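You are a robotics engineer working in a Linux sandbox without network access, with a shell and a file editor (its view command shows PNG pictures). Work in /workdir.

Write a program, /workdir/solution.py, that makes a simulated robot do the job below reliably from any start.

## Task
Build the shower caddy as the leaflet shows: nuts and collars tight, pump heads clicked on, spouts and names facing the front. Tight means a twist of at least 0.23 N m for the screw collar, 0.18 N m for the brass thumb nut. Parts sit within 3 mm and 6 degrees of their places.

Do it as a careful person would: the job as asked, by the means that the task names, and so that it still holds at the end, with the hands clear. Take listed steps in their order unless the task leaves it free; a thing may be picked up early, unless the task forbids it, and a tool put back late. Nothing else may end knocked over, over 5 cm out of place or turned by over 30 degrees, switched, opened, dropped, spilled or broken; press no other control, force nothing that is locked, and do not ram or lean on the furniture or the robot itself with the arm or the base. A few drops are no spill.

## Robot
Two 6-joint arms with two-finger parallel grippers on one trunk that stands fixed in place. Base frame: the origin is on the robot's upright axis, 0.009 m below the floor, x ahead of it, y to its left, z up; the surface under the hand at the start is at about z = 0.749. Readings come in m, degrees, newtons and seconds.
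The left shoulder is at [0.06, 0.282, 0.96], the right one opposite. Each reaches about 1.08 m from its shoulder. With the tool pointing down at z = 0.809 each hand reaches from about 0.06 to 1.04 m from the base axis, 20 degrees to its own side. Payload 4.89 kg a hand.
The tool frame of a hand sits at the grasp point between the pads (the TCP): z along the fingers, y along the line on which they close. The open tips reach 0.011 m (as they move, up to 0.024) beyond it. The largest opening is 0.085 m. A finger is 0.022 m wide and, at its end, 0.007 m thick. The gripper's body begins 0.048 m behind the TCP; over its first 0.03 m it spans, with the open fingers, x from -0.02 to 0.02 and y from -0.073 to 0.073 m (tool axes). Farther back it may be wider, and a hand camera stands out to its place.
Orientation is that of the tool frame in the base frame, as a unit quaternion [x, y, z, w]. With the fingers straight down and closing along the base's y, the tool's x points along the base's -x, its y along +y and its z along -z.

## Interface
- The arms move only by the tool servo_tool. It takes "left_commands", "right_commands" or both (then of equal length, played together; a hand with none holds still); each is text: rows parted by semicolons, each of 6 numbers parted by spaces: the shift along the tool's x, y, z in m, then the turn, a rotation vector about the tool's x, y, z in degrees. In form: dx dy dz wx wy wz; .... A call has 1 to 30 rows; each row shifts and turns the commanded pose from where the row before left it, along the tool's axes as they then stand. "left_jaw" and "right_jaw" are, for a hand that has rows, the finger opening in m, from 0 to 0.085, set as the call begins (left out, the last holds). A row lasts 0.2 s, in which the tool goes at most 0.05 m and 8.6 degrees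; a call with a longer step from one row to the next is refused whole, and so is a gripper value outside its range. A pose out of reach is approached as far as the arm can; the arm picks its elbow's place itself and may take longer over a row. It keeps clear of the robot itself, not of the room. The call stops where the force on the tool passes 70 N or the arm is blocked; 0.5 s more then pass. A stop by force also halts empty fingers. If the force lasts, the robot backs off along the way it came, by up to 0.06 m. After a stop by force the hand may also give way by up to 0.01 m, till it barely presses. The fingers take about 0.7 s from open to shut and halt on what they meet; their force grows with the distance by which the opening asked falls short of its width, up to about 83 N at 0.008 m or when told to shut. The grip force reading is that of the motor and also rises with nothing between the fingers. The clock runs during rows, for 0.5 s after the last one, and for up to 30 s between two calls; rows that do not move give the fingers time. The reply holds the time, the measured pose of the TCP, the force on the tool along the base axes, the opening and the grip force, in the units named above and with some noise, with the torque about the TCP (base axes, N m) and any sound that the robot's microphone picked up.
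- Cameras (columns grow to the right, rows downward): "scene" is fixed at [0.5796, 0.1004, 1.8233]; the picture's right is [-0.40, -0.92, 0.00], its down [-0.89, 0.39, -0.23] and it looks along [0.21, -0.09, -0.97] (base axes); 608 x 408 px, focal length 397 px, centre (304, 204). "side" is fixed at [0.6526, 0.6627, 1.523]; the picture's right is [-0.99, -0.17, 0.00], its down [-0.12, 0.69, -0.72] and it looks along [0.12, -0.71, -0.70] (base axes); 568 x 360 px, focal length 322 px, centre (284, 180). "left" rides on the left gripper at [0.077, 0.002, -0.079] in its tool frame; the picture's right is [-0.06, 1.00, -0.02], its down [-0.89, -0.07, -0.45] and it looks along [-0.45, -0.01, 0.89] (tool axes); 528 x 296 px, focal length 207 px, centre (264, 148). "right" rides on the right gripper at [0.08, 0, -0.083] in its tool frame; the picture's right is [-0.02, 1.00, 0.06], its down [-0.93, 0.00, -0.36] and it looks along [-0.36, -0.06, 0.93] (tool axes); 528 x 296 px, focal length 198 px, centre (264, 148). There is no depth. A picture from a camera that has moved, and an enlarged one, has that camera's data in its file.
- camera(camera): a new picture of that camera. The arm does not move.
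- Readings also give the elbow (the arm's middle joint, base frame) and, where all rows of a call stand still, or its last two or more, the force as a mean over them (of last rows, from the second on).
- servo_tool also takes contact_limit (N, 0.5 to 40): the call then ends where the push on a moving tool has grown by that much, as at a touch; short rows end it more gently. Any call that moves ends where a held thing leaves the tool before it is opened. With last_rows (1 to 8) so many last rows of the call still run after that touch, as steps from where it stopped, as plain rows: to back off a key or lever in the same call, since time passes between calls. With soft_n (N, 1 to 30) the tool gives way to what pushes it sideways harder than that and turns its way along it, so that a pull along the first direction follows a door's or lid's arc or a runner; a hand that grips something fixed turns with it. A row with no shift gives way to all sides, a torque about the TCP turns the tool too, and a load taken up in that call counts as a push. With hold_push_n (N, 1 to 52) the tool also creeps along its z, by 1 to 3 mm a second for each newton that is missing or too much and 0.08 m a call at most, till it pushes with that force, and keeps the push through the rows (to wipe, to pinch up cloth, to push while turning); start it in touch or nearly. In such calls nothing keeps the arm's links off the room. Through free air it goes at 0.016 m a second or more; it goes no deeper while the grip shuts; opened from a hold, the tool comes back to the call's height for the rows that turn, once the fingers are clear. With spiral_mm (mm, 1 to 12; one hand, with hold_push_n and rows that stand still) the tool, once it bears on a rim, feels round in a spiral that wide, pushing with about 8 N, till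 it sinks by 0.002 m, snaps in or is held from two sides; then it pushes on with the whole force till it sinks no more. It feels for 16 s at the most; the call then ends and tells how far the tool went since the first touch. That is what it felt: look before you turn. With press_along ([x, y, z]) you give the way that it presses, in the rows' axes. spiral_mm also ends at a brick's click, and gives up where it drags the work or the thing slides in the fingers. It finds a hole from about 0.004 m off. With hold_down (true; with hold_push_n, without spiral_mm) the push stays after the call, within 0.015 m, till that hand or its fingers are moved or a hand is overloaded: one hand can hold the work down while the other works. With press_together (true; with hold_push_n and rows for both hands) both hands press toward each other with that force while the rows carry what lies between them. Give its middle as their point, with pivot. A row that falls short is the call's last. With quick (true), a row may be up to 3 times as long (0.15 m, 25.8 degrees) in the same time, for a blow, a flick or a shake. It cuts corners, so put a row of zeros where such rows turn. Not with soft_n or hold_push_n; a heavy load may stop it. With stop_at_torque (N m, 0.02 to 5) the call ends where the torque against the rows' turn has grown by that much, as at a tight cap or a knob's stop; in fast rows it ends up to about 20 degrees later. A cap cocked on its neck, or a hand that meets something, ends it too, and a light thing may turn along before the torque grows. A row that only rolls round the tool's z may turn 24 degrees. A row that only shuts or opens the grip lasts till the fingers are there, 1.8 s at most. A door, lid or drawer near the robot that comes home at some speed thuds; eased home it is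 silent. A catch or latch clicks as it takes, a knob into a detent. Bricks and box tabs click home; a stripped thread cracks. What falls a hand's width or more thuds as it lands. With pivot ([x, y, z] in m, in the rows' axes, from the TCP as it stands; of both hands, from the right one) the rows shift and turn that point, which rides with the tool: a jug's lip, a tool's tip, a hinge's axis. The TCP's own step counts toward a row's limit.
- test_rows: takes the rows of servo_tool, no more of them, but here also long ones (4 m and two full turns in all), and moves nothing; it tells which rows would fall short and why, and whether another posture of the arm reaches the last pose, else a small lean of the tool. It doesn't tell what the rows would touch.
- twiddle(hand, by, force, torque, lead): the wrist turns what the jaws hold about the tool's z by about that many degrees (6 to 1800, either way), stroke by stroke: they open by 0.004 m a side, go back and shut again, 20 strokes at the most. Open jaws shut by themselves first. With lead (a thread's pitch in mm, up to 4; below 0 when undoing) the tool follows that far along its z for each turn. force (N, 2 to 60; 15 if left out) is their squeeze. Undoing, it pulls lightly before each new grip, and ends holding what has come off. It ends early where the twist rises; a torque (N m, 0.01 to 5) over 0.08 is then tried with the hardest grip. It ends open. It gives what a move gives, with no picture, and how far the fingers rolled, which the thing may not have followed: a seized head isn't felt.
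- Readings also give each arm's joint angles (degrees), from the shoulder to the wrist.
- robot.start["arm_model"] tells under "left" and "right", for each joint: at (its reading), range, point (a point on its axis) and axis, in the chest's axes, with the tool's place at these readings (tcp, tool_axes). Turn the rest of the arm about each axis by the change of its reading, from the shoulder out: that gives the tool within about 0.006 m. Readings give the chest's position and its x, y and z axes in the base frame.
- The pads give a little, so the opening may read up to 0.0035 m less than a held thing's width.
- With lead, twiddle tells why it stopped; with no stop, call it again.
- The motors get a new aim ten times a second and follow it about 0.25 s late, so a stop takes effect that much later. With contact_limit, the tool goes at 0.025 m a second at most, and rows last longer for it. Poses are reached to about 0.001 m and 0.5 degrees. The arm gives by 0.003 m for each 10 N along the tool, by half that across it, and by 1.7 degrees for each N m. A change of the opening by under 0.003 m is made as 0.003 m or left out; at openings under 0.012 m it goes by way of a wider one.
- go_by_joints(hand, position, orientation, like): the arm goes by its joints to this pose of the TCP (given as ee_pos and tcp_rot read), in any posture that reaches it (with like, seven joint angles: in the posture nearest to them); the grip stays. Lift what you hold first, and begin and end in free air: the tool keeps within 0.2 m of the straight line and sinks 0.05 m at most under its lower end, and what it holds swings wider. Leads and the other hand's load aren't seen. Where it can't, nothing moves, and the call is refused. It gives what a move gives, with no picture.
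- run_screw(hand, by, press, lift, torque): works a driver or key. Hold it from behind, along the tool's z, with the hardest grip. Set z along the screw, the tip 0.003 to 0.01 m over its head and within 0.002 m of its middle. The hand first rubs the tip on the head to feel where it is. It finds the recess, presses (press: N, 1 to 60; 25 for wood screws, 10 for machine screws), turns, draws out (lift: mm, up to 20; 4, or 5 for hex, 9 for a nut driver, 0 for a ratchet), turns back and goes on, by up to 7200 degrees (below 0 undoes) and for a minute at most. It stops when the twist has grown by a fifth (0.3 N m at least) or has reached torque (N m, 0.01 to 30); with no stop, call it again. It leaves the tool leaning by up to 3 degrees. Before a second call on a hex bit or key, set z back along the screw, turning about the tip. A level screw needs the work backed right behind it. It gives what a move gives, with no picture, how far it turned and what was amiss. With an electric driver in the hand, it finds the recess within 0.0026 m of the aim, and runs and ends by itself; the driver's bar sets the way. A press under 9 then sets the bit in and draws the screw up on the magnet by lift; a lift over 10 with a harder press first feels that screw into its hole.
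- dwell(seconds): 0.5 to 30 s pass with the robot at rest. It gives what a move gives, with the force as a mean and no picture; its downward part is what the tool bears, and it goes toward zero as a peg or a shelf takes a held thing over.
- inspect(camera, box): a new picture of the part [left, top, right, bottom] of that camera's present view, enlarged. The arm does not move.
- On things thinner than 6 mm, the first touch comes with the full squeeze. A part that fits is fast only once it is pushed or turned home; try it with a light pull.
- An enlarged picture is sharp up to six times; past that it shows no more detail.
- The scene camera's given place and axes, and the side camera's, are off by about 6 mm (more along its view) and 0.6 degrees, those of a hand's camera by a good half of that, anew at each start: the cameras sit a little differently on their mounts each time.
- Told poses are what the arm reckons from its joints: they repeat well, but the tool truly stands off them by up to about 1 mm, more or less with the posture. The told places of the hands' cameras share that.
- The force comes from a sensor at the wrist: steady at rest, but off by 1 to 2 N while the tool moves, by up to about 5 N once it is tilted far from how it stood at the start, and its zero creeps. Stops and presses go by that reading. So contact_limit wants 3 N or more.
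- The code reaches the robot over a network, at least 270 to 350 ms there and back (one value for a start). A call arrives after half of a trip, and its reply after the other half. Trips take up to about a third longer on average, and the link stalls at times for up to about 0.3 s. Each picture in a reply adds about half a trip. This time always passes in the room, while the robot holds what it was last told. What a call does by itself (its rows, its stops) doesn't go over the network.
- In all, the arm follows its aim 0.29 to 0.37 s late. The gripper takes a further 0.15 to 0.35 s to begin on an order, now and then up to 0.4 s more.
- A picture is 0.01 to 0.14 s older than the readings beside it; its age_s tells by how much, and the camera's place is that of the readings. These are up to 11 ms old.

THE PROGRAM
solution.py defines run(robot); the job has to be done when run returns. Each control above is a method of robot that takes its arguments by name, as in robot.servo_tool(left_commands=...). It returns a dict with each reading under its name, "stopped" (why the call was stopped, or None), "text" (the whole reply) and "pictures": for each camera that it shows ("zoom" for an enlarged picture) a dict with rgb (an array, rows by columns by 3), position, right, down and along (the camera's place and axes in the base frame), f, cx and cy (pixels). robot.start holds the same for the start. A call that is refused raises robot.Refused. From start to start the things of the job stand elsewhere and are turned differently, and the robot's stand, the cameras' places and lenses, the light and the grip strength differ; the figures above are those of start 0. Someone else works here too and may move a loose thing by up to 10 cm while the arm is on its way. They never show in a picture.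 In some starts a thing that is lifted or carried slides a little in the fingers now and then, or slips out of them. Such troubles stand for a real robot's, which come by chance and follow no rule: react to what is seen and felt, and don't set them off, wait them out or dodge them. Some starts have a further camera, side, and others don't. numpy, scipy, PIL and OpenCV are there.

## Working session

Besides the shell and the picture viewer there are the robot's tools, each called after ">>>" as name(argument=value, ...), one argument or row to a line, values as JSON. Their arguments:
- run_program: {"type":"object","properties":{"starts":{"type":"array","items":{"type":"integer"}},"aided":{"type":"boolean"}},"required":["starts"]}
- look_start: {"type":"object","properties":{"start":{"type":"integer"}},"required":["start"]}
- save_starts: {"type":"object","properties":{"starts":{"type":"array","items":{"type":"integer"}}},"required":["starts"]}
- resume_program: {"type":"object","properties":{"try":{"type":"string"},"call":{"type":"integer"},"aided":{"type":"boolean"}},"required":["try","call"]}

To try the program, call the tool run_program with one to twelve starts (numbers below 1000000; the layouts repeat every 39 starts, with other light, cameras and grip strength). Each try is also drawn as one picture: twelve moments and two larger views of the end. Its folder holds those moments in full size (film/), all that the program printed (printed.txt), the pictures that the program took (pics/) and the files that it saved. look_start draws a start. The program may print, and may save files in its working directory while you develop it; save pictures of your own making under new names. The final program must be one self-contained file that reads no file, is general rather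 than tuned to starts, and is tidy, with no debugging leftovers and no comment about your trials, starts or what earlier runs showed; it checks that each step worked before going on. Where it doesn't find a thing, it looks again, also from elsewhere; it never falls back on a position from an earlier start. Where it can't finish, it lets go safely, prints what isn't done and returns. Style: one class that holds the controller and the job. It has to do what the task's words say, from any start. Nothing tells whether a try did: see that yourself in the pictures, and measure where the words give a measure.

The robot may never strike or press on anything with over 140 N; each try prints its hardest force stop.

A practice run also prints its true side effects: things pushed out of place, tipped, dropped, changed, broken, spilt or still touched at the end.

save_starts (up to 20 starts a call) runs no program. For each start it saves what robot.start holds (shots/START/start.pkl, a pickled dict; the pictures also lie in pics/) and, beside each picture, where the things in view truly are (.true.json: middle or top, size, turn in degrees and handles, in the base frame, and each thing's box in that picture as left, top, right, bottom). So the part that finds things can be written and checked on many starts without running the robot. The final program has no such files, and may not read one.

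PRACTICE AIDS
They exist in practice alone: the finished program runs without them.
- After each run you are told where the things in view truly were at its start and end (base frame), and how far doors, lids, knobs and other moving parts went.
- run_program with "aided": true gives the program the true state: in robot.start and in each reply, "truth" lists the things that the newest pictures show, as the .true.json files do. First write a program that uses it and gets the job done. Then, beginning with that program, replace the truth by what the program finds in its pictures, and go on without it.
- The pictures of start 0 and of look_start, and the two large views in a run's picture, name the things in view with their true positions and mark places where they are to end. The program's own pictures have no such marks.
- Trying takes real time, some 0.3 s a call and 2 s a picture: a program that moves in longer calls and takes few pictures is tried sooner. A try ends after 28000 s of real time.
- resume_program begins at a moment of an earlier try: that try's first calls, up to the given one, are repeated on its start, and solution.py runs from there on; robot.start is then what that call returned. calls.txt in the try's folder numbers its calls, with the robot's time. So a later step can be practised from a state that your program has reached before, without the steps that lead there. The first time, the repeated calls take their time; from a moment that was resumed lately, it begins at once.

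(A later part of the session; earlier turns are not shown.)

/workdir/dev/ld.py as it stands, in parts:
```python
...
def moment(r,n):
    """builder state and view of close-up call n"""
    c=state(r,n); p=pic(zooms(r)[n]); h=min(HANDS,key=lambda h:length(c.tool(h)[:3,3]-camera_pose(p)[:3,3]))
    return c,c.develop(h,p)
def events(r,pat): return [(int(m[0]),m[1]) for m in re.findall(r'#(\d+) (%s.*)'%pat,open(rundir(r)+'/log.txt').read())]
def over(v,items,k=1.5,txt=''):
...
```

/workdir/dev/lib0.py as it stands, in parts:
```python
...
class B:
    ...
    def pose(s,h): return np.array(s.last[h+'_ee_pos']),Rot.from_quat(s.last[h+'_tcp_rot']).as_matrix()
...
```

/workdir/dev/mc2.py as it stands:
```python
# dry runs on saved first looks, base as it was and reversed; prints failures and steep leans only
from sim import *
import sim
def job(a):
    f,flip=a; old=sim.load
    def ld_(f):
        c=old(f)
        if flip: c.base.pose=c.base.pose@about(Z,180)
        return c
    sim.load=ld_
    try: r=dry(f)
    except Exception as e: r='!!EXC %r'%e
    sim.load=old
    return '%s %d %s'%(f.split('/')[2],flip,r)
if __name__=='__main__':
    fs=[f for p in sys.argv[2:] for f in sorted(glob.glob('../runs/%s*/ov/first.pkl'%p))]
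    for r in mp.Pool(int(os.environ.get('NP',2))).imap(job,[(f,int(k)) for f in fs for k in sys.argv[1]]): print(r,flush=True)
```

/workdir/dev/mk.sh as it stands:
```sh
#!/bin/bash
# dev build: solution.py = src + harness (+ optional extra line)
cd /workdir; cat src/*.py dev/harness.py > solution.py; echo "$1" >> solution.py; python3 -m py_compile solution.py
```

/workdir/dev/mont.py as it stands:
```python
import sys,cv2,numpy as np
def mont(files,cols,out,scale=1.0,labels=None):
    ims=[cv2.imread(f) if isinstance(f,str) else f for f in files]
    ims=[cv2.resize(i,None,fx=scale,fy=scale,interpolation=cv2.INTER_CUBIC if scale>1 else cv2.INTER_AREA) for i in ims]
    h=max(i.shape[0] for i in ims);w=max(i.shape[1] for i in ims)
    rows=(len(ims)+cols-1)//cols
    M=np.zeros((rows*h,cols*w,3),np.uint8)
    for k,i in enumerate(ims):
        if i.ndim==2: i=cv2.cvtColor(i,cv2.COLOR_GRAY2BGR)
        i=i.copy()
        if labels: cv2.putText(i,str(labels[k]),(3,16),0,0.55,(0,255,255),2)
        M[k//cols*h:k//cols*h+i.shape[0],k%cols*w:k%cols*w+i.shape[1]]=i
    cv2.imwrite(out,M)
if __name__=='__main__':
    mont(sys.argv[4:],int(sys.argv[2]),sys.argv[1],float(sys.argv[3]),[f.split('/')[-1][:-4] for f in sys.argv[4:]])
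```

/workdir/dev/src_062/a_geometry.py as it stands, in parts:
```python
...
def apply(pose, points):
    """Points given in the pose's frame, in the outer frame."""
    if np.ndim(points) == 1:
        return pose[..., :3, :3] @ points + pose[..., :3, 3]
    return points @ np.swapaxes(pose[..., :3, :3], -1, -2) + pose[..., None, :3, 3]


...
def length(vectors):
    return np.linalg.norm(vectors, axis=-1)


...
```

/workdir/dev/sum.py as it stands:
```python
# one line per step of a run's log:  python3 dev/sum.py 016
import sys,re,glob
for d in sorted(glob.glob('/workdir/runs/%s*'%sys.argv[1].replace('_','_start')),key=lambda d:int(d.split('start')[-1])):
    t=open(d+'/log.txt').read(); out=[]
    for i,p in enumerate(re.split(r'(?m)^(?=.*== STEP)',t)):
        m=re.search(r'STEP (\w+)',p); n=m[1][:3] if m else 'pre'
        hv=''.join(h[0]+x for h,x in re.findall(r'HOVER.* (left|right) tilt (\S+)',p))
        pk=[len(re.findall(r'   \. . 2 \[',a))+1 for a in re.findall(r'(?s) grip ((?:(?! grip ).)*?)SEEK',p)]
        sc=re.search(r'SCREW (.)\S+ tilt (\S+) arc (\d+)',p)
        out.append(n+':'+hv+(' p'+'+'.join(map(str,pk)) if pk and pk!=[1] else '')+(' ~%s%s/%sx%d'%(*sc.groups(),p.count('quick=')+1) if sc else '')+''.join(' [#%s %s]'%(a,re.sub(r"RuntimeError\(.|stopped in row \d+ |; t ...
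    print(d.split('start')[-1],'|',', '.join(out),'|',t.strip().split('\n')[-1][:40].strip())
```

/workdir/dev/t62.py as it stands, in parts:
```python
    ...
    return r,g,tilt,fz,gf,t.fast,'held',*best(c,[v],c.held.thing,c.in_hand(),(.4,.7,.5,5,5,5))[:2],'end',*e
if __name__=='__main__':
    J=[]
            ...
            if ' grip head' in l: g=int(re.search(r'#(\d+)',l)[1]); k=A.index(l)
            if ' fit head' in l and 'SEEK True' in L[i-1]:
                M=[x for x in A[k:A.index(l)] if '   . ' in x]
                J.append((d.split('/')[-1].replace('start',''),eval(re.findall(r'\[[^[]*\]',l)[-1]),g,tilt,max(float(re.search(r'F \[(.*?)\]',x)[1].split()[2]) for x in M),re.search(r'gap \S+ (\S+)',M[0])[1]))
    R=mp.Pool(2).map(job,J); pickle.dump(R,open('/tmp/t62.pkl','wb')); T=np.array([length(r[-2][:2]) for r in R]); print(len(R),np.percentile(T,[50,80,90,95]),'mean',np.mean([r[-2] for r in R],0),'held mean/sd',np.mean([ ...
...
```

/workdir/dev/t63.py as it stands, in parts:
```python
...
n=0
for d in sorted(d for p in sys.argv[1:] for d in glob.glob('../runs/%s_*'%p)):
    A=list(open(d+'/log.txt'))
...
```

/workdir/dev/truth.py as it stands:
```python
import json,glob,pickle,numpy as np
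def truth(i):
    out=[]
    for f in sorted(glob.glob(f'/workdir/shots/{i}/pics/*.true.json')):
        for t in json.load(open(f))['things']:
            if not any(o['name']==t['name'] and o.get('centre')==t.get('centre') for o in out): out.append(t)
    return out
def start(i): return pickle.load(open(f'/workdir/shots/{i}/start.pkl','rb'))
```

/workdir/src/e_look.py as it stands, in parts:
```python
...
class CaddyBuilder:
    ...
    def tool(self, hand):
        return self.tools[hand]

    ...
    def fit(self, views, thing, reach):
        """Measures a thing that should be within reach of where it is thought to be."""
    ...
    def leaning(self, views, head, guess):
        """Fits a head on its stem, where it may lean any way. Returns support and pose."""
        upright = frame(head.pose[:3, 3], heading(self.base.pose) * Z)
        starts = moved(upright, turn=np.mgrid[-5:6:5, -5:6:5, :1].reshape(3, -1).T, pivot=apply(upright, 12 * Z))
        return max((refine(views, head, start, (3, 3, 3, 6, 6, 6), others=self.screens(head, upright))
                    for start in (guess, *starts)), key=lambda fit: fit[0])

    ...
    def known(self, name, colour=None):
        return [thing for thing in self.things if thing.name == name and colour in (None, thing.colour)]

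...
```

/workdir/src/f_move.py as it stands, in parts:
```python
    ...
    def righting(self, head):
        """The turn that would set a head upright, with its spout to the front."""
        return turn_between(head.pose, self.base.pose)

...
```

```bash
cd /workdir/dev; cat > t64.py <<'EOF'
from ld import *
import multiprocessing as mp
def job(a):
    r,ns=a; vs=[moment(r,n) for n in ns]; c=vs[-1][0]; vs=[v for _,v in vs]
    t=min((t for t in c.known('head') if t.seat),key=lambda t:length(t.pose[:2,3]-vs[0].tool[:2,3])); m=t.pose; t0=time.time()
    try: c.fit(vs,t,5)
    except RuntimeError as e: return r,ns,np.full(3,99.),np.zeros(3),0
    return r,ns,(c.righting(t)@m[:3,:3]).round(1),apply(t.pose-m,t.middle*Z).round(1),round(time.time()-t0,1)
if __name__=='__main__':
    J=[]
    for d in (d for p in sys.argv[1:] for d in sorted(glob.glob('../runs/%s_*'%p))):
        L=[l for l in open(d+'/log.txt') if '   . ' not in l]
        for i,l in enumerate(L):
            if ' fit head' in l and 'SEEK True' in L[i-1]: J.append((d.split('/')[-1].replace('start',''),eval(re.findall(r'\[[^[]*\]',l)[-1])))
    R=mp.Pool(2).map(job,J); T=np.array([length(r[2]) for r in R]); print(len(R),np.percentile(T,[50,80,90,95]),np.mean([r[2] for r in R],0),np.std([r[2] for r in R],0),'off',np.percentile([length(r[3]*(1,1,.6)) for r in R],[50,90,100]),'time',np.mean([r[4] for r in R]),'views',np.bincount([len(r[1]) for r in R]))
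    for r,t in zip(R,T):
        if t>3 or length(r[3]*(1,1,.6))>2.3: print(*r)
EOF
time python3 t64.py 047 050 054 055 058
```

```text
106 [1.14 1.84 2.62 3.62] [-1.    0.25 -0.03] [0.79 1.29 0.5 ] off [0.67 1.13 2.47] time 1.0669811320754714 views [  0   0 106]
047_207 [470, 472] [-3.6 -1.4  0.2] [-0.  -0.1  0.3] 1.1
050_212 [508, 510] [-3.  -0.1 -1.1] [ 0.1  0.3 -0.5] 1.1
050_214 [604, 606] [-2.5 -2.8 -0.1] [ 0.4  0.4 -4. ] 1.1
054_221 [506, 508] [-2.6 -4.1 -0.3] [-1.1  0.8  1.2] 1.1
058_234 [531, 533] [-5.1  5.2  1.5] [-0.8  0.3  0.5] 1.0
058_267 [575, 577] [-2.6  5.3 -0.5] [ 0.  -0.1 -0.1] 1.1
058_267 [597, 599] [-1.7  6.5 -0. ] [ 0.6 -0.7 -0.4] 1.0
real	1m4.622s
user	1m59.693s
sys	0m0.838s
```

```bash
cd /workdir/dev; ./mk.sh 'def run(robot): c = resumed(robot,"058_234",533); CaddyBuilder.first_look = CaddyBuilder.bring_base = lambda s: None; c.steps = c.steps[:14]; c.confirm("left", [t for t in c.known("head") if t.seat][0]); c.build()'
```

```text
(no output)
```

>>> resume_program(
  try="058_start234",
  call=533,
)

```text
start 234: the program ran to its end; ended at 1277 s after 19 calls; force stops 0; side effects: none; picture: runs/063_start234/film.png
truly, at the start (base frame, m): caddy base middle [0.898, -0.05, 0.816], turned -103.0 degrees; green caddy bottle middle [0.801, 0.374, 0.813], turned 141.0 degrees; dip tube pump middle [0.847, -0.282, 0.832], turned -121.0 degrees; green name plate middle [0.738, -0.358, 0.77], turned -71.0 degrees; orange caddy bottle middle [0.825, 0.216, 0.813], turned -49.0 degrees; dip tube pump middle [0.869, -0.334, 0.832], turned 146.0 degrees; orange name plate middle [0.765, -0.439, 0.77], turned -71.0 degrees; pink caddy bottle middle [0.96, 0.333, 0.813], turned -91.0 degrees; dip tube pump middle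 [0.891, -0.386, 0.832], turned 96.0 degrees; pink name plate middle [0.711, -0.277, 0.77], turned 109.0 degrees; lock plate middle [0.734, -0.087, 0.764], turned -81.0 degrees; white drip tray middle [0.635, -0.028, 0.758], turned -95.0 degrees; screw collar middle [0.727, 0.182, 0.757], turned -94.0 degrees; pump head middle [0.665, 0.134, 0.759], turned -39.0 degrees; screw collar middle [0.655, -0.388, 0.757], turned -75.0 degrees; pump head middle [0.659, 0.233, 0.759], turned -88.0 degrees
truly, at the end (base frame, m): caddy base middle [0.873, -0.059, 0.816], turned -91.0 degrees; green caddy bottle middle [0.903, 0.013, 0.82], turned 89.0 degrees; dip tube pump middle [0.903, 0.013, 0.848], turned -60.0 degrees; green name plate middle [0.738, -0.358, 0.77], turned -71.0 degrees; orange caddy bottle middle [0.901, -0.059, 0.82], turned -3.0 degrees; dip tube pump middle [0.901, -0.059, 0.848], turned 125.0 degrees; orange name plate middle [0.765, -0.439, 0.77], turned -71.0 degrees; pink caddy bottle middle [0.9, -0.131, 0.82], turned -93.0 degrees; dip tube pump middle [0.899, -0.131, 0.848], turned 145.0 degrees; pink name plate middle [0.711, -0.277, 0.77], turned 109.0 degrees; lock plate middle [0.901, -0.06, 0.861], turned 88.0 degrees; white drip tray middle [0.847, -0.058, 0.766], turned -91.0 degrees; screw collar middle [0.901, -0.059, 0.882], turned -140.0 degrees; pump head middle [0.665, 0.134, 0.759], turned -39.0 degrees; screw collar middle [0.9, -0.131, 0.882], turned -94.0 degrees; pump head middle [0.659, 0.233, 0.759], turned -88.0 degrees
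The caddy is built.
```

```bash
cd /workdir/dev; grep -v "   \. " ../runs/063_start234/log.txt | cut -c1-200; time python3 mc2.py 0 058 2>&1 | tail -12 | cut -c1-200
```

```text
1244.4 #3 fit head dark 0.40 [903.6  11.8 910.4] h-93.7 t6.7 moved [-0.2  0.7 -1.3] [-5.2 -4.2 -2.5] [1, 3]
1244.4 #3 == STEP head None [-70.  28. 162.] real 4 cpu 1
1244.4 #3 STRAIGHTEN [5.2 4.2 2.5]
1244.4 #3 HOVER head dark [903.6  11.8 910.4] h-93.7 t6.7 left tilt -15 closing 168.75 168.75 at [ 0.   0.  12.3] cost 16
1251.0 #7 fit head dark 0.35 [903.6  11.8 910.6] h-92.6 t7.8 moved [-0.2 -0.2 -0. ] [-0.9 -0.6  1.1] [7, 5]
1256.4 #9 feel False [ 0.2 -0.1 -0.1]
1266.1 #16 fit head dark 0.71 [902.   13.2 911.1] h-91.4 t1.7 moved [-0.9  0.4  1.2] [ 0.9  1.4 -0.2] [14, 16]
1266.1 #16 STRAIGHT [-0.9 -1.4  0.2]
058_start234 0 234 t622 cpu30 (899,-50,-103) HAUL[-25, -5]^0(868,-60,-90) (868,-60,-90) tra:r0(3) bot:l-20(11) bot:l-30(16) bot:l-35(24) pla:r35(22) nut:l-15(8) ~l-20/150 nut:r-5(3) ~r0/300 pum:r-25(1
058_start235 0 235 t546 cpu25 (854,-26,-79) (854,-26,-79) tra:r0(3) bot:l-10(5) bot:l-20(12) bot:l-30(21) pla:l25(19) nut:l0(2) ~l0/300 nut:r-10(5) ~r0/300 pum:r-25(13) pum:r-20(11) pum:r-15(8) col:l-
058_start236 0 236 t514 cpu25 (847,14,-81) (847,14,-81) tra:l0(2) bot:l-10(5) bot:l-15(8) bot:l-25(13) pla:l-15(15) nut:l0(0) ~l0/300 nut:r-10(5) ~r0/300 pum:r-25(14) pum:r-20(12) pum:r-20(12) col:l-5
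058_start237 0 237 t633 cpu35 (864,-191,59) tra:r0(1) hea:l-20(12) bas:r0(4) (796,-80,-90) tra:r0(2) bot:l-30(16) bot:l-15(8) bot:l-25(13) pla:r0(4) nut:l-5(5) ~l0/300 nut:r0(0) ~r0/300 pum:r-10(5) pu
058_start238 0 238 t549 cpu16 (885,-85,-91) HAUL[-15, -5]^0(852,-60,-83) (852,-60,-83) tra:r0(3) bot:l-15(8) bot:l-25(13) bot:l-30(23) pla:r-5(18) nut:l-5(3) ~l0/300 nut:r-5(3) ~r0/300 pum:r-20(11) pu
058_start267 0 267 t544 cpu23 (953,-8,-97) col:l0(0) HAUL[-30, -20]^43(716,180,-90) (716,180,-90) tra:l0(3) bot:l-35(24) bot:l0(0) bot:l-10(6) pla:l0(3) nut:l-15(10) ~l0/300 nut:r0(0) ~r0/300 pum:r-30
058_start270 0 270 t607 cpu26 (885,-4,92) bas:l10(32) (860,20,-104) tra:l0(4) bot:l-25(13) bot:l-15(8) bot:l-20(10) pla:r25(18) nut:l-10(5) ~l-10/150 nut:r0(1) ~r0/300 pum:r-35(18) pum:r-25(13) pum:r-
058_start272 0 272 t528 cpu19 (893,-134,-97) (893,-134,-97) tra:r0(3) bot:r-30(17) bot:r-30(15) bot:l0(0) bot:r-5(4) pla:r30(18) nut:l-30(15) ~l-45/120 nut:r-5(3) ~r0/300 pum:r-25(14) pum:r-20(10) pum
real	1m48.483s
user	3m18.519s
sys	0m2.307s
```

```bash
cd /workdir/dev; python3 - <<'EOF'
from ld import *
for r,ns in (('058_234',[531,533]),('058_267',[575,577]),('058_267',[597,599]),('054_221',[506,508]),('050_214',[604,606])):
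    vs=[moment(r,n) for n in ns]; c=vs[-1][0]; vs=[v for _,v in vs]
    t=min((t for t in c.known('head') if t.seat),key=lambda t:length(t.pose[:2,3]-vs[0].tool[:2,3]))
    print(r,c.leaning(vs,t,t.pose)[0],t.fast)
EOF
./mk.sh
```

```text
058_234 0.7273938555497454 True
058_267 0.8095000397841496 True
058_267 0.8199846317694263 True
054_221 0.6994836855982286 True
050_214 0.695321178912061 False
```

>>> run_program(
  starts=[239,240,241,242,243,244,245,246],
)

```text
start 239: the program ran to its end; ended at 1414 s after 612 calls; force stops 0; side effects: none; picture: runs/064_start239/film.png
truly, at the start (base frame, m): caddy base middle [0.887, 0.151, 0.803], turned -93.0 degrees; green caddy bottle middle [0.62, 0.556, 0.799], turned -177.0 degrees; dip tube pump middle [0.954, -0.081, 0.819], turned 144.0 degrees; green name plate middle [0.837, -0.224, 0.754], turned -65.0 degrees; orange caddy bottle middle [0.844, 0.51, 0.799], turned 53.0 degrees; dip tube pump middle [0.966, -0.138, 0.819], turned -101.0 degrees; orange name plate middle [0.875, -0.305, 0.754], turned -65.0 degrees; pink caddy bottle middle [0.859, 0.429, 0.799], turned 22.0 degrees; dip tube pump middle [0.954, -0.211, 0.819], turned 170.0 degrees; pink name plate middle [0.798, -0.143, 0.754], turned 115.0 degrees; lock plate middle [0.728, 0.146, 0.747], turned 100.0 degrees; white drip tray middle [0.654, 0.125, 0.742], turned -76.0 degrees; screw collar middle [0.785, 0.37, 0.741], turned -69.0 degrees; pump head middle [0.622, 0.379, 0.743], turned 79.0 degrees; screw collar middle [0.622, 0.321, 0.741], turned 86.0 degrees; pump head middle [0.782, 0.424, 0.743], turned 84.0 degrees
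truly, at the end (base frame, m): caddy base middle [0.862, 0.121, 0.803], turned -80.0 degrees; green caddy bottle middle [0.877, 0.201, 0.807], turned -170.0 degrees; dip tube pump middle [0.877, 0.201, 0.836], turned 164.0 degrees; green name plate middle [0.786, 0.185, 0.755], turned -81.0 degrees; orange caddy bottle middle [0.891, 0.126, 0.807], turned 10.0 degrees; dip tube pump middle [0.891, 0.125, 0.836], turned -82.0 degrees; orange name plate middle [0.799, 0.11, 0.755], turned -80.0 degrees; pink caddy bottle middle [0.905, 0.051, 0.807], turned 10.0 degrees; dip tube pump middle [0.905, 0.052, 0.836], turned -155.0 degrees; pink name plate middle [0.813, 0.036, 0.755], turned -80.0 degrees; lock plate middle [0.891, 0.127, 0.85], turned 100.0 degrees; white drip tray middle [0.835, 0.117, 0.75], turned -80.0 degrees; screw collar middle [0.891, 0.126, 0.871], turned -167.0 degrees; pump head middle [0.888, 0.049, 0.912], turned -80.0 degrees; screw collar middle [0.905, 0.051, 0.871], turned 23.0 degrees; pump head middle [0.874, 0.122, 0.911], turned -79.0 degrees
The caddy is built.

start 240: the program ran to its end; ended at 1457 s after 638 calls; force stops 0; side effects: none; picture: runs/064_start240/film.png
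truly, at the start (base frame, m): caddy base middle [0.908, -0.037, 0.808], turned -90.0 degrees; green caddy bottle middle [0.808, 0.48, 0.804], turned -33.0 degrees; dip tube pump middle [0.881, -0.264, 0.822], turned -175.0 degrees; green name plate middle [0.79, -0.335, 0.763], turned -81.0 degrees; orange caddy bottle middle [0.808, 0.322, 0.804], turned -5.0 degrees; dip tube pump middle [0.918, -0.303, 0.822], turned -47.0 degrees; orange name plate middle [0.778, -0.254, 0.763], turned 98.0 degrees; pink caddy bottle middle [0.666, 0.429, 0.804], turned -3.0 degrees; dip tube pump middle [0.955, -0.343, 0.822], turned 0.0 degrees; pink name plate middle [0.802, -0.416, 0.763], turned -82.0 degrees; lock plate middle [0.75, -0.032, 0.758], turned 87.0 degrees; white drip tray middle [0.668, -0.003, 0.752], turned -73.0 degrees; screw collar middle [0.864, 0.208, 0.751], turned -164.0 degrees; pump head middle [0.633, 0.168, 0.753], turned -75.0 degrees; screw collar middle [0.747, 0.195, 0.751], turned -88.0 degrees; pump head middle [0.715, 0.277, 0.753], turned -90.0 degrees
truly, at the end (base frame, m): caddy base middle [0.877, -0.039, 0.808], turned -91.0 degrees; green caddy bottle middle [0.906, 0.029, 0.811], turned -91.0 degrees; dip tube pump middle [0.906, 0.03, 0.838], turned -176.0 degrees; green name plate middle [0.82, 0.03, 0.764], turned -91.0 degrees; orange caddy bottle middle [0.904, -0.04, 0.811], turned 0.0 degrees; dip tube pump middle [0.903, -0.04, 0.838], turned -57.0 degrees; orange name plate middle [0.819, -0.038, 0.764], turned -91.0 degrees; pink caddy bottle middle [0.904, -0.109, 0.811], turned -1.0 degrees; dip tube pump middle [0.904, -0.109, 0.838], turned 18.0 degrees; pink name plate middle [0.819, -0.107, 0.764], turned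 -91.0 degrees; lock plate middle [0.904, -0.04, 0.851], turned -91.0 degrees; white drip tray middle [0.852, -0.039, 0.759], turned -90.0 degrees; screw collar middle [0.906, 0.029, 0.87], turned -61.0 degrees; pump head middle [0.888, -0.109, 0.907], turned -92.0 degrees; screw collar middle [0.904, -0.04, 0.87], turned -32.0 degrees; pump head middle [0.89, 0.03, 0.907], turned -90.0 degrees
The caddy is built.

start 241: the program ran to its end; ended at 1673 s after 727 calls; force stops 0; side effects: none; picture: runs/064_start241/film.png
truly, at the start (base frame, m): caddy base middle [0.902, 0.039, 0.802], turned -109.0 degrees; green caddy bottle middle [0.889, 0.33, 0.798], turned -98.0 degrees; dip tube pump middle [0.933, -0.211, 0.816], turned -130.0 degrees; green name plate middle [0.758, -0.369, 0.759], turned 87.0 degrees; orange caddy bottle middle [0.939, 0.421, 0.798], turned -24.0 degrees; dip tube pump middle [0.896, -0.248, 0.816], turned -91.0 degrees; orange name plate middle [0.761, -0.29, 0.759], turned 87.0 degrees; pink caddy bottle middle [0.755, 0.548, 0.798], turned 84.0 degrees; dip tube pump middle [0.858, -0.284, 0.816], turned -127.0 degrees; pink name plate middle [0.765, -0.211, 0.759], turned 87.0 degrees; lock plate middle [0.737, 0.033, 0.755], turned 77.0 degrees; white drip tray middle [0.659, 0.022, 0.748], turned -86.0 degrees; screw collar middle [0.813, 0.289, 0.747], turned -63.0 degrees; pump head middle [0.78, 0.21, 0.749], turned -88.0 degrees; screw collar middle [0.88, 0.386, 0.747], turned -119.0 degrees; pump head middle [0.628, 0.346, 0.749], turned -104.0 degrees
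truly, at the end (base frame, m): caddy base middle [0.876, -0.02, 0.802], turned -104.0 degrees; green caddy bottle middle [0.919, 0.038, 0.805], turned -104.0 degrees; dip tube pump middle [0.919, 0.038, 0.831], turned -164.0 degrees; green name plate middle [0.839, 0.059, 0.76], turned -104.0 degrees; orange caddy bottle middle [0.902, -0.026, 0.805], turned -15.0 degrees; dip tube pump middle [0.902, -0.026, 0.831], turned -64.0 degrees; orange name plate middle [0.823, -0.006, 0.76], turned -104.0 degrees; pink caddy bottle middle [0.885, -0.091, 0.805], turned 76.0 degrees; dip tube pump middle [0.885, -0.091, 0.831], turned -72.0 degrees; pink name plate middle [0.806, -0.071, 0.76], turned -104.0 degrees; lock plate middle [0.902, -0.027, 0.844], turned 76.0 degrees; white drip tray middle [0.853, -0.014, 0.755], turned -104.0 degrees; screw collar middle [0.885, -0.091, 0.862], turned -82.0 degrees; pump head middle [0.87, -0.087, 0.898], turned -105.0 degrees; screw collar middle [0.902, -0.026, 0.862], turned -166.0 degrees; pump head middle [0.887, -0.022, 0.898], turned -104.0 degrees
Mishap: the tray is not where it should be
The caddy is built.

start 242: the program ran to its end; ended at 1632 s after 778 calls; force stops 0; side effects: none; picture: runs/064_start242/film.png
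truly, at the start (base frame, m): caddy base middle [0.921, -0.157, 0.811], turned -125.0 degrees; green caddy bottle middle [0.836, 0.308, 0.808], turned 167.0 degrees; dip tube pump middle [0.875, -0.428, 0.827], turned 30.0 degrees; green name plate middle [0.718, -0.453, 0.763], turned 92.0 degrees; orange caddy bottle middle [1.033, 0.053, 0.808], turned 109.0 degrees; dip tube pump middle [0.874, -0.487, 0.827], turned 107.0 degrees; orange name plate middle [0.721, -0.542, 0.763], turned -88.0 degrees; pink caddy bottle middle [1.005, 0.316, 0.808], turned 116.0 degrees; dip tube pump middle [0.874, -0.546, 0.827], turned -1.0 degrees; pink name plate middle [0.716, -0.364, 0.763], turned -88.0 degrees; lock plate middle [0.675, -0.119, 0.758], turned 94.0 degrees; white drip tray middle [0.746, -0.133, 0.752], turned 84.0 degrees; screw collar middle [0.804, 0.051, 0.75], turned -61.0 degrees; pump head middle [0.703, 0.081, 0.752], turned -89.0 degrees; screw collar middle [0.88, 0.147, 0.75], turned -78.0 degrees; pump head middle [0.824, 0.091, 0.752], turned -90.0 degrees
truly, at the end (base frame, m): caddy base middle [0.923, -0.157, 0.811], turned -125.0 degrees; green caddy bottle middle [0.99, -0.112, 0.815], turned -124.0 degrees; dip tube pump middle [0.99, -0.111, 0.845], turned 66.0 degrees; green name plate middle [0.914, -0.059, 0.764], turned -125.0 degrees; orange caddy bottle middle [0.948, -0.174, 0.815], turned 144.0 degrees; dip tube pump middle [0.947, -0.173, 0.845], turned 156.0 degrees; orange name plate middle [0.871, -0.121, 0.764], turned -125.0 degrees; pink caddy bottle middle [0.905, -0.235, 0.815], turned 55.0 degrees; dip tube pump middle [0.905, -0.235, 0.845], turned 19.0 degrees; pink name plate middle [0.83, -0.183, 0.764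], turned -125.0 degrees; lock plate middle [0.947, -0.175, 0.858], turned 56.0 degrees; white drip tray middle [0.901, -0.141, 0.759], turned 56.0 degrees; screw collar middle [0.905, -0.235, 0.879], turned 155.0 degrees; pump head middle [0.933, -0.163, 0.919], turned -125.0 degrees; screw collar middle [0.948, -0.174, 0.879], turned 158.0 degrees; pump head middle [0.976, -0.101, 0.919], turned -126.0 degrees
Mishap: the tray is not where it should be
The caddy is built.

start 243: the program ran to its end; ended at 1450 s after 630 calls; force stops 0; side effects: none; picture: runs/064_start243/film.png
truly, at the start (base frame, m): caddy base middle [0.916, -0.026, 0.799], turned -87.0 degrees; green caddy bottle middle [0.979, 0.255, 0.796], turned 44.0 degrees; dip tube pump middle [0.894, -0.308, 0.814], turned 164.0 degrees; green name plate middle [0.713, -0.395, 0.754], turned 76.0 degrees; orange caddy bottle middle [0.816, 0.432, 0.796], turned -102.0 degrees; dip tube pump middle [0.861, -0.352, 0.814], turned 112.0 degrees; orange name plate middle [0.733, -0.314, 0.754], turned 76.0 degrees; pink caddy bottle middle [0.829, 0.193, 0.796], turned -112.0 degrees; dip tube pump middle [0.828, -0.396, 0.814], turned 160.0 degrees; pink name plate middle [0.753, -0.234, 0.754], turned 76.0 degrees; lock plate middle [0.736, -0.023, 0.749], turned 81.0 degrees; white drip tray middle [0.645, -0.082, 0.743], turned -82.0 degrees; screw collar middle [0.746, 0.164, 0.742], turned -102.0 degrees; pump head middle [0.681, 0.183, 0.744], turned -88.0 degrees; screw collar middle [0.647, -0.244, 0.742], turned -54.0 degrees; pump head middle [0.666, 0.252, 0.744], turned -109.0 degrees
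truly, at the end (base frame, m): caddy base middle [0.863, -0.059, 0.799], turned -99.0 degrees; green caddy bottle middle [0.901, 0.006, 0.803], turned 80.0 degrees; dip tube pump middle [0.901, 0.006, 0.83], turned -148.0 degrees; green name plate middle [0.816, 0.019, 0.755], turned -98.0 degrees; orange caddy bottle middle [0.89, -0.063, 0.803], turned -99.0 degrees; dip tube pump middle [0.89, -0.063, 0.83], turned 124.0 degrees; orange name plate middle [0.806, -0.05, 0.755], turned -99.0 degrees; pink caddy bottle middle [0.88, -0.132, 0.803], turned 170.0 degrees; dip tube pump middle [0.88, -0.132, 0.83], turned 172.0 degrees; pink name plate middle [0.795, -0.119, 0.755], turned -98.0 degrees; lock plate middle [0.891, -0.064, 0.843], turned -99.0 degrees; white drip tray middle [0.839, -0.056, 0.75], turned -99.0 degrees; screw collar middle [0.89, -0.063, 0.862], turned -155.0 degrees; pump head middle [0.864, -0.129, 0.9], turned -99.0 degrees; screw collar middle [0.88, -0.132, 0.863], turned -80.0 degrees; pump head middle [0.874, -0.06, 0.9], turned -100.0 degrees
The caddy is built.

start 244: the program ran to its end; ended at 1487 s after 718 calls; force stops 0; side effects: none; picture: runs/064_start244/film.png
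truly, at the start (base frame, m): caddy base middle [0.929, -0.2, 0.792], turned -90.0 degrees; green caddy bottle middle [0.938, 0.336, 0.789], turned 107.0 degrees; dip tube pump middle [0.873, -0.457, 0.806], turned -156.0 degrees; green name plate middle [0.748, -0.439, 0.75], turned -105.0 degrees; orange caddy bottle middle [0.774, 0.25, 0.789], turned 123.0 degrees; dip tube pump middle [0.844, -0.499, 0.806], turned 59.0 degrees; orange name plate middle [0.728, -0.514, 0.75], turned -104.0 degrees; pink caddy bottle middle [0.894, 0.081, 0.789], turned 44.0 degrees; dip tube pump middle [0.813, -0.54, 0.806], turned -133.0 degrees; pink name plate middle [0.707, -0.589, 0.75], turned 75.0 degrees; lock plate middle [0.699, -0.158, 0.747], turned -98.0 degrees; white drip tray middle [0.631, -0.105, 0.739], turned 86.0 degrees; screw collar middle [0.799, -0.039, 0.738], turned 108.0 degrees; pump head middle [0.698, 0.034, 0.74], turned -84.0 degrees; screw collar middle [0.818, 0.107, 0.738], turned -73.0 degrees; pump head middle [0.72, 0.101, 0.74], turned -87.0 degrees
truly, at the end (base frame, m): caddy base middle [0.856, -0.1, 0.792], turned -70.0 degrees; green caddy bottle middle [0.857, -0.03, 0.795], turned 19.0 degrees; dip tube pump middle [0.857, -0.029, 0.821], turned -127.0 degrees; green name plate middle [0.782, -0.058, 0.751], turned -70.0 degrees; orange caddy bottle middle [0.88, -0.092, 0.795], turned 110.0 degrees; dip tube pump middle [0.879, -0.092, 0.821], turned 98.0 degrees; orange name plate middle [0.804, -0.12, 0.751], turned -70.0 degrees; pink caddy bottle middle [0.902, -0.153, 0.795], turned 19.0 degrees; dip tube pump middle [0.902, -0.153, 0.821], turned -95.0 degrees; pink name plate middle [0.827, -0.181, 0.751], turned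 -70.0 degrees; lock plate middle [0.881, -0.092, 0.833], turned 110.0 degrees; white drip tray middle [0.834, -0.108, 0.746], turned -70.0 degrees; screw collar middle [0.857, -0.03, 0.851], turned -48.0 degrees; pump head middle [0.888, -0.158, 0.887], turned -70.0 degrees; screw collar middle [0.902, -0.153, 0.851], turned 174.0 degrees; pump head middle [0.865, -0.097, 0.886], turned -70.0 degrees
Mishap: the collar has slipped out of the fingers
Mishap: the plate has slipped out of the fingers
The caddy is built.

start 245: the program ran to its end; ended at 1648 s after 727 calls; force stops 0; side effects: none; picture: runs/064_start245/film.png
truly, at the start (base frame, m): caddy base middle [0.907, 0.122, 0.807], turned -79.0 degrees; green caddy bottle middle [0.834, 0.585, 0.803], turned 86.0 degrees; dip tube pump middle [0.857, -0.192, 0.823], turned -79.0 degrees; green name plate middle [0.745, -0.145, 0.758], turned -84.0 degrees; orange caddy bottle middle [0.81, 0.346, 0.803], turned -28.0 degrees; dip tube pump middle [0.849, -0.251, 0.823], turned -50.0 degrees; orange name plate middle [0.761, -0.312, 0.758], turned -84.0 degrees; pink caddy bottle middle [0.847, 0.42, 0.803], turned -69.0 degrees; dip tube pump middle [0.84, -0.309, 0.823], turned -167.0 degrees; pink name plate middle [0.754, -0.234, 0.758], turned 96.0 degrees; lock plate middle [0.748, 0.113, 0.751], turned 100.0 degrees; white drip tray middle [0.669, 0.09, 0.746], turned -78.0 degrees; screw collar middle [0.709, 0.318, 0.745], turned -61.0 degrees; pump head middle [0.624, 0.241, 0.747], turned -98.0 degrees; screw collar middle [0.742, 0.417, 0.745], turned 39.0 degrees; pump head middle [0.656, 0.35, 0.747], turned -84.0 degrees
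truly, at the end (base frame, m): caddy base middle [0.884, 0.039, 0.807], turned -83.0 degrees; green caddy bottle middle [0.904, 0.118, 0.811], turned 97.0 degrees; dip tube pump middle [0.905, 0.119, 0.841], turned -28.0 degrees; green name plate middle [0.812, 0.107, 0.759], turned -82.0 degrees; orange caddy bottle middle [0.915, 0.043, 0.811], turned 7.0 degrees; dip tube pump middle [0.915, 0.044, 0.841], turned -13.0 degrees; orange name plate middle [0.822, 0.031, 0.759], turned -83.0 degrees; pink caddy bottle middle [0.925, -0.031, 0.811], turned -83.0 degrees; dip tube pump middle [0.924, -0.031, 0.841], turned -157.0 degrees; pink name plate middle [0.831, -0.043, 0.759], turned -83.0 degrees; lock plate middle [0.914, 0.044, 0.855], turned -82.0 degrees; white drip tray middle [0.857, 0.036, 0.754], turned -83.0 degrees; screw collar middle [0.925, -0.031, 0.876], turned 29.0 degrees; pump head middle [0.907, -0.033, 0.916], turned -83.0 degrees; screw collar middle [0.915, 0.043, 0.876], turned 175.0 degrees; pump head middle [0.898, 0.041, 0.916], turned -82.0 degrees
Mishap: the collar has slipped out of the fingers
Mishap: the head is not where it should be
The caddy is built.

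start 246: the program ran to its end; ended at 1285 s after 609 calls; force stops 0; side effects: none; picture: runs/064_start246/film.png
truly, at the start (base frame, m): caddy base middle [0.888, -0.195, 0.813], turned 87.0 degrees; green caddy bottle middle [0.985, 0.045, 0.809], turned -44.0 degrees; dip tube pump middle [0.795, -0.454, 0.828], turned -55.0 degrees; green name plate middle [0.683, -0.582, 0.768], turned 76.0 degrees; orange caddy bottle middle [0.872, 0.058, 0.809], turned -91.0 degrees; dip tube pump middle [0.802, -0.509, 0.828], turned -130.0 degrees; orange name plate middle [0.724, -0.422, 0.768], turned 76.0 degrees; pink caddy bottle middle [0.761, 0.273, 0.809], turned 98.0 degrees; dip tube pump middle [0.81, -0.563, 0.828], turned -157.0 degrees; pink name plate middle [0.704, -0.502, 0.768], turned 76.0 degrees; lock plate middle [0.738, -0.174, 0.763], turned 80.0 degrees; white drip tray middle [0.653, -0.159, 0.757], turned 100.0 degrees; screw collar middle [0.818, 0.012, 0.756], turned -130.0 degrees; pump head middle [0.722, 0.047, 0.758], turned -95.0 degrees; screw collar middle [0.805, 0.09, 0.756], turned -96.0 degrees; pump head middle [0.724, 0.106, 0.758], turned -121.0 degrees
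truly, at the end (base frame, m): caddy base middle [0.87, -0.18, 0.813], turned -90.0 degrees; green caddy bottle middle [0.897, -0.111, 0.816], turned 0.0 degrees; dip tube pump middle [0.897, -0.111, 0.844], turned -12.0 degrees; green name plate middle [0.811, -0.111, 0.769], turned -90.0 degrees; orange caddy bottle middle [0.897, -0.18, 0.816], turned -90.0 degrees; dip tube pump middle [0.896, -0.18, 0.844], turned -90.0 degrees; orange name plate middle [0.812, -0.181, 0.769], turned -90.0 degrees; pink caddy bottle middle [0.897, -0.25, 0.816], turned 90.0 degrees; dip tube pump middle [0.898, -0.25, 0.844], turned -131.0 degrees; pink name plate middle [0.812, -0.249, 0.769], turned -90.0 degrees; lock plate middle [0.898, -0.18, 0.857], turned 90.0 degrees; white drip tray middle [0.845, -0.18, 0.764], turned 91.0 degrees; screw collar middle [0.897, -0.25, 0.876], turned -60.0 degrees; pump head middle [0.882, -0.25, 0.913], turned -90.0 degrees; screw collar middle [0.897, -0.18, 0.876], turned -22.0 degrees; pump head middle [0.88, -0.181, 0.913], turned -89.0 degrees
The caddy is built.
```

```bash
cd /workdir/dev; python3 sum.py 064 | cut -c1-260; grep -H "STRAIGHT" ../runs/064_*/log.txt | cut -c1-150; python3 t64.py 064
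```

```text
239 | pre:, tra:l0 p8, bot:l0, bot:l-5, bot:l-20, pla:l-10, nut:l0 ~l0/300x9, nut:r-20 ~r-35/130x20, pum:l-45, pum:r-40, pum:r-30, col:l0 ~l0/300x3, col:l-10 ~l0/300x3, col:l-15 ~l-20/130x7, hea:l-5, hea:l-10, hea:l-20, nam:r-20, nam:r-15, nam:r-15 | 1414.3 #6
240 | pre:, tra:r0, bot:l-20, bot:l-25, bot:l-40, pla:r30, nut:l-10 ~l-25/160x16, nut:r-5 ~r0/300x9, pum:r-30, pum:r-20, pum:r-15, col:l-20 ~l-25/130x6, col:r-20 ~r-20/130x7, col:r-10 ~r-15/160x4, hea:l-20, hea:r-20, hea:r-15, nam:r-15, nam:r-5l-15, nam:r-15 |
241 | pre:, tra:r-5 [#52 the tray is not where it should be], tra:r-5, bot:l-20, bot:l-20, bot:l-25, pla:r-15, nut:l-15 ~l-25/130x21, nut:r0 p4 ~r0/300x9, pum:r-35, pum:r-25, pum:r-15, col:l-20 ~l-25/120x8, col:l-25 ~r-30/140x7, col:l-30 ~r0/300x3, hea:l-20, h
242 | pre:, tra:r-5 [#39 the tray is not where it should be], tra:r-5, bot:l0r-35, bot:l-50r-20, bot:l-25r-5, pla:r-10, nut:r-45 ~r-40/60x38, nut:l-40 p7 ~r0/300x8, pum:r-35, pum:r-20, pum:r-10, col:r-30 ~r-30/80x12, col:r-30 ~r-25/140x7, col:r-5 ~r0/300x3, he
243 | pre:, tra:r0, bot:l-20, bot:l-30, bot:r-35, pla:r30, nut:l-10 ~l-20/150x15, nut:r-5 ~r0/300x7, pum:r-25, pum:r-20, pum:r-15, col:l-20 ~l-25/130x8, col:r-15 ~r-15/150x7, col:r-5 ~r0/300x3, hea:l-20, hea:r-15, hea:r-5, nam:r0l-15, nam:r0r-20 p3+1, nam:r-10
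244 | pre:r0 [#40 the collar has slipped out of the fingers], tra:r0, bot:l-15, bot:r-30, bot:r-25, pla:r0 [#173 the plate has slipped out of the fingers], pla:r0, nut:r-10 ~l0/300x8, nut:r-10 p4 ~r0/300x8, pum:r-15, pum:r-10, pum:r-15, col:r-10 ~r0/300x4, col
245 | pre:, tra:l-5, bot:l-10, bot:l-20, bot:l-35, pla:l35, nut:l-5 ~l0/300x8, nut:r-20 ~r-25/130x19, pum:l-40, pum:r-35, pum:r-30, col:l-10 ~l-20/160x5, col:l-20 [#366 the collar has slipped out of the fingers], col:l40r-40 ~l-35/140x6, col:l-30 ~r-35/120x7, 
246 | pre:r0, tra:r0, bot:l-40, bot:r-20, bot:r-40, pla:r0, nut:r-15 ~r-25/150x13, nut:r0 ~r0/300x7, pum:r-15, pum:r-10, pum:r-10, col:r-15 ~r-10/160x5, col:r-10 ~r0/300x3, col:r-5 ~r0/300x3, hea:r-10, hea:r-10, hea:r-5, nam:r0r-15 p1+1, nam:r-5r-20, nam:r-5r-
../runs/064_start244/log.txt:1288.8 #615 STRAIGHTEN [ 5.7  2.4 -1.1]
../runs/064_start244/log.txt:1310.2 #628 STRAIGHT [-1.3 -0.6  0.1]
24 [1.24 1.74 1.91 2.11] [-0.87  0.32  0.04] [0.66 1.36 0.51] off [0.7  1.12 1.3 ] time 1.0625 views [ 0  0 24]
064_244 [613, 615] [-0.3  6.2 -1.1] [-0.1 -0.8 -0.3] 1.0
```

View /workdir/runs/064_start244/film.png

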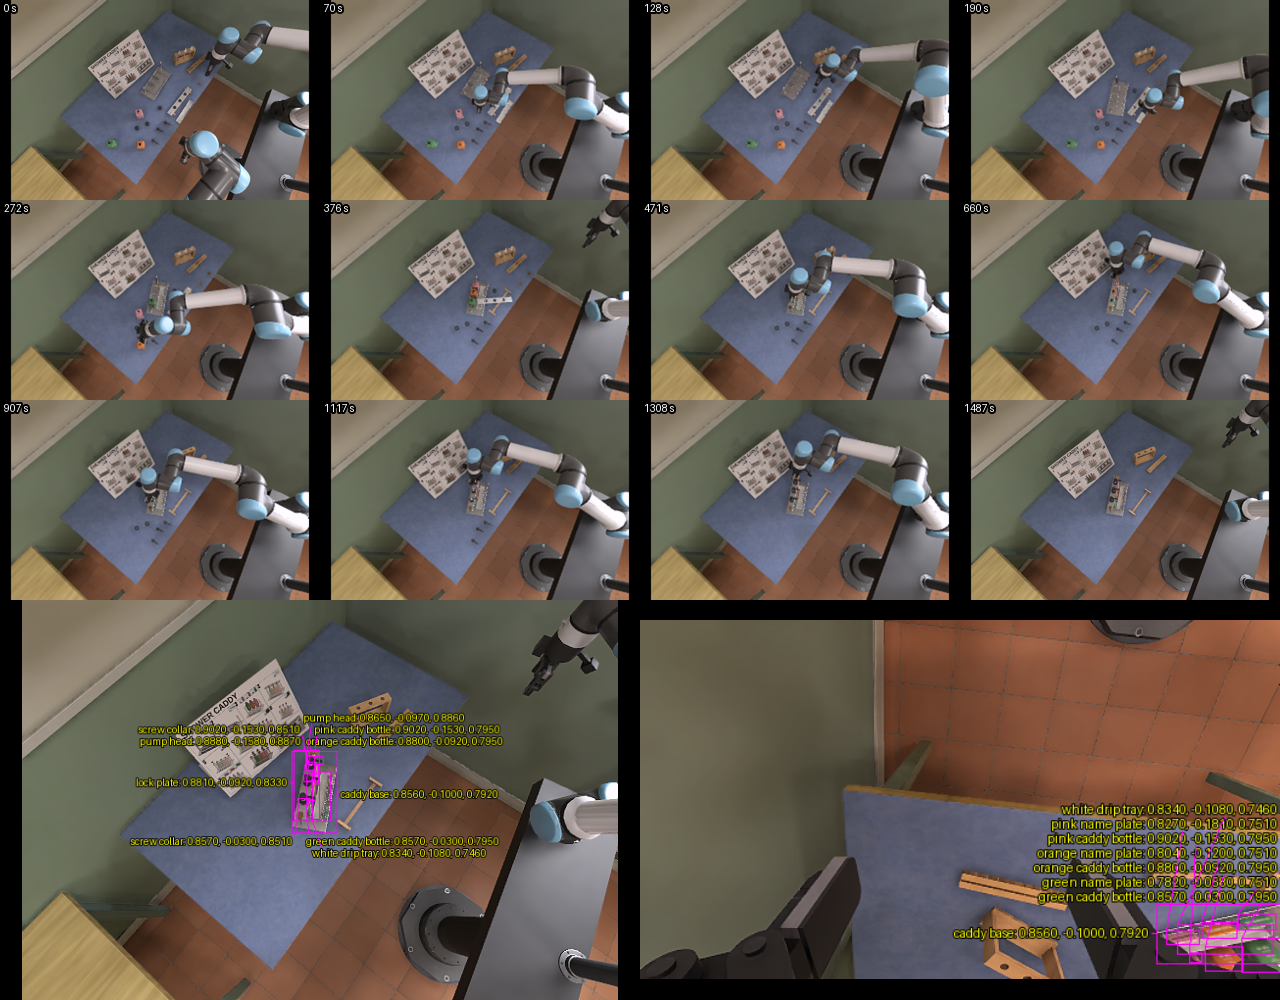

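```bash
cd /workdir/dev; for d in ../runs/064_*; do echo -n "${d: -3}: "; grep " TIGHT" $d/log.txt | awk '{ s=$7; n=NF; printf "%s g%s n%d [", substr($4,1,1), $6, n-7; for(i=(n-3>8?n-3:8);i<=n;i++) printf "%.2f ", $i-s; printf "] " }'; echo; done; grep -h "!!!" ../runs/064_*/log.txt | cut -c1-140
```

```text
239: T g25 n8 [0.16 0.25 0.27 0.31 ] T g28 n2 [0.32 0.35 ] T g28 n3 [0.00 0.48 0.57 ] T g21 n3 [0.01 0.33 0.43 ] T g29 n3 [-0.01 0.62 0.64 ] 
240: T g24 n2 [0.40 0.51 ] T g24 n2 [0.27 0.31 ] F g31 n15 [0.14 0.15 0.13 0.15 ] T g37 n2 [0.20 0.47 ] F g30 n5 [0.02 0.03 0.03 0.03 ] T g24 n3 [0.01 0.55 0.47 ] T g31 n2 [0.36 0.66 ] 
241: T g31 n2 [0.29 0.42 ] T g22 n9 [0.18 0.20 0.27 0.27 ] F g23 n5 [-0.03 -0.02 -0.01 -0.05 ] T g23 n2 [0.43 0.39 ] F g31 n5 [0.02 0.00 0.00 -0.02 ] T g24 n3 [-0.02 0.42 0.38 ] T g24 n3 [-0.01 0.52 0.52 ] 
242: T g24 n2 [0.27 0.32 ] T g22 n5 [0.17 0.22 0.31 0.29 ] F g22 n15 [0.01 0.02 0.05 0.00 ] F g35 n15 [0.00 0.08 0.24 0.31 ] T g37 n2 [0.09 0.75 ] F g22 n5 [0.01 0.00 0.01 0.04 ] T g22 n4 [0.02 0.23 0.32 0.39 ] T g29 n5 [0.09 0.21 0.31 0.47 ] 
243: T g22 n6 [0.16 0.23 0.23 0.26 ] T g25 n4 [0.20 0.23 0.28 0.33 ] F g26 n5 [0.00 0.02 0.03 -0.03 ] T g27 n3 [-0.01 0.62 0.45 ] F g25 n5 [0.04 0.03 0.02 0.01 ] T g25 n3 [-0.01 0.49 0.51 ] T g24 n3 [0.02 0.30 0.45 ] 
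244: T g22 n5 [0.19 0.23 0.24 0.25 ] T g23 n15 [0.18 0.22 0.25 0.24 ] T g21 n6 [0.24 0.16 0.34 0.51 ] T g33 n3 [-0.02 0.40 0.48 ] T g22 n4 [0.00 0.27 0.35 0.40 ] 
245: T g24 n2 [0.37 0.38 ] T g23 n2 [0.38 0.35 ] T g25 n3 [0.01 0.46 0.41 ] F g37 n5 [0.01 0.01 0.04 0.03 ] T g24 n3 [0.07 0.43 0.63 ] F g24 n15 [0.12 0.07 0.07 0.11 ] T g37 n3 [-0.02 0.66 0.74 ] 
246: T g25 n2 [0.37 0.34 ] T g24 n2 [0.30 0.26 ] T g25 n3 [0.02 0.52 0.65 ] T g30 n3 [-0.02 0.48 0.51 ] T g30 n3 [0.12 0.41 0.54 ] 
 111.1 #52 !!! fit RuntimeError('the tray is not where it should be')
  66.7 #39 !!! fit RuntimeError('the tray is not where it should be')
  75.8 #40 !!! put_down RuntimeError('the collar has slipped out of the fingers')
 346.4 #173 !!! insert RuntimeError('the plate has slipped out of the fingers')
 896.9 #366 !!! insert RuntimeError('the collar has slipped out of the fingers')
1363.5 #582 !!! fit RuntimeError('the head is not where it should be')
```

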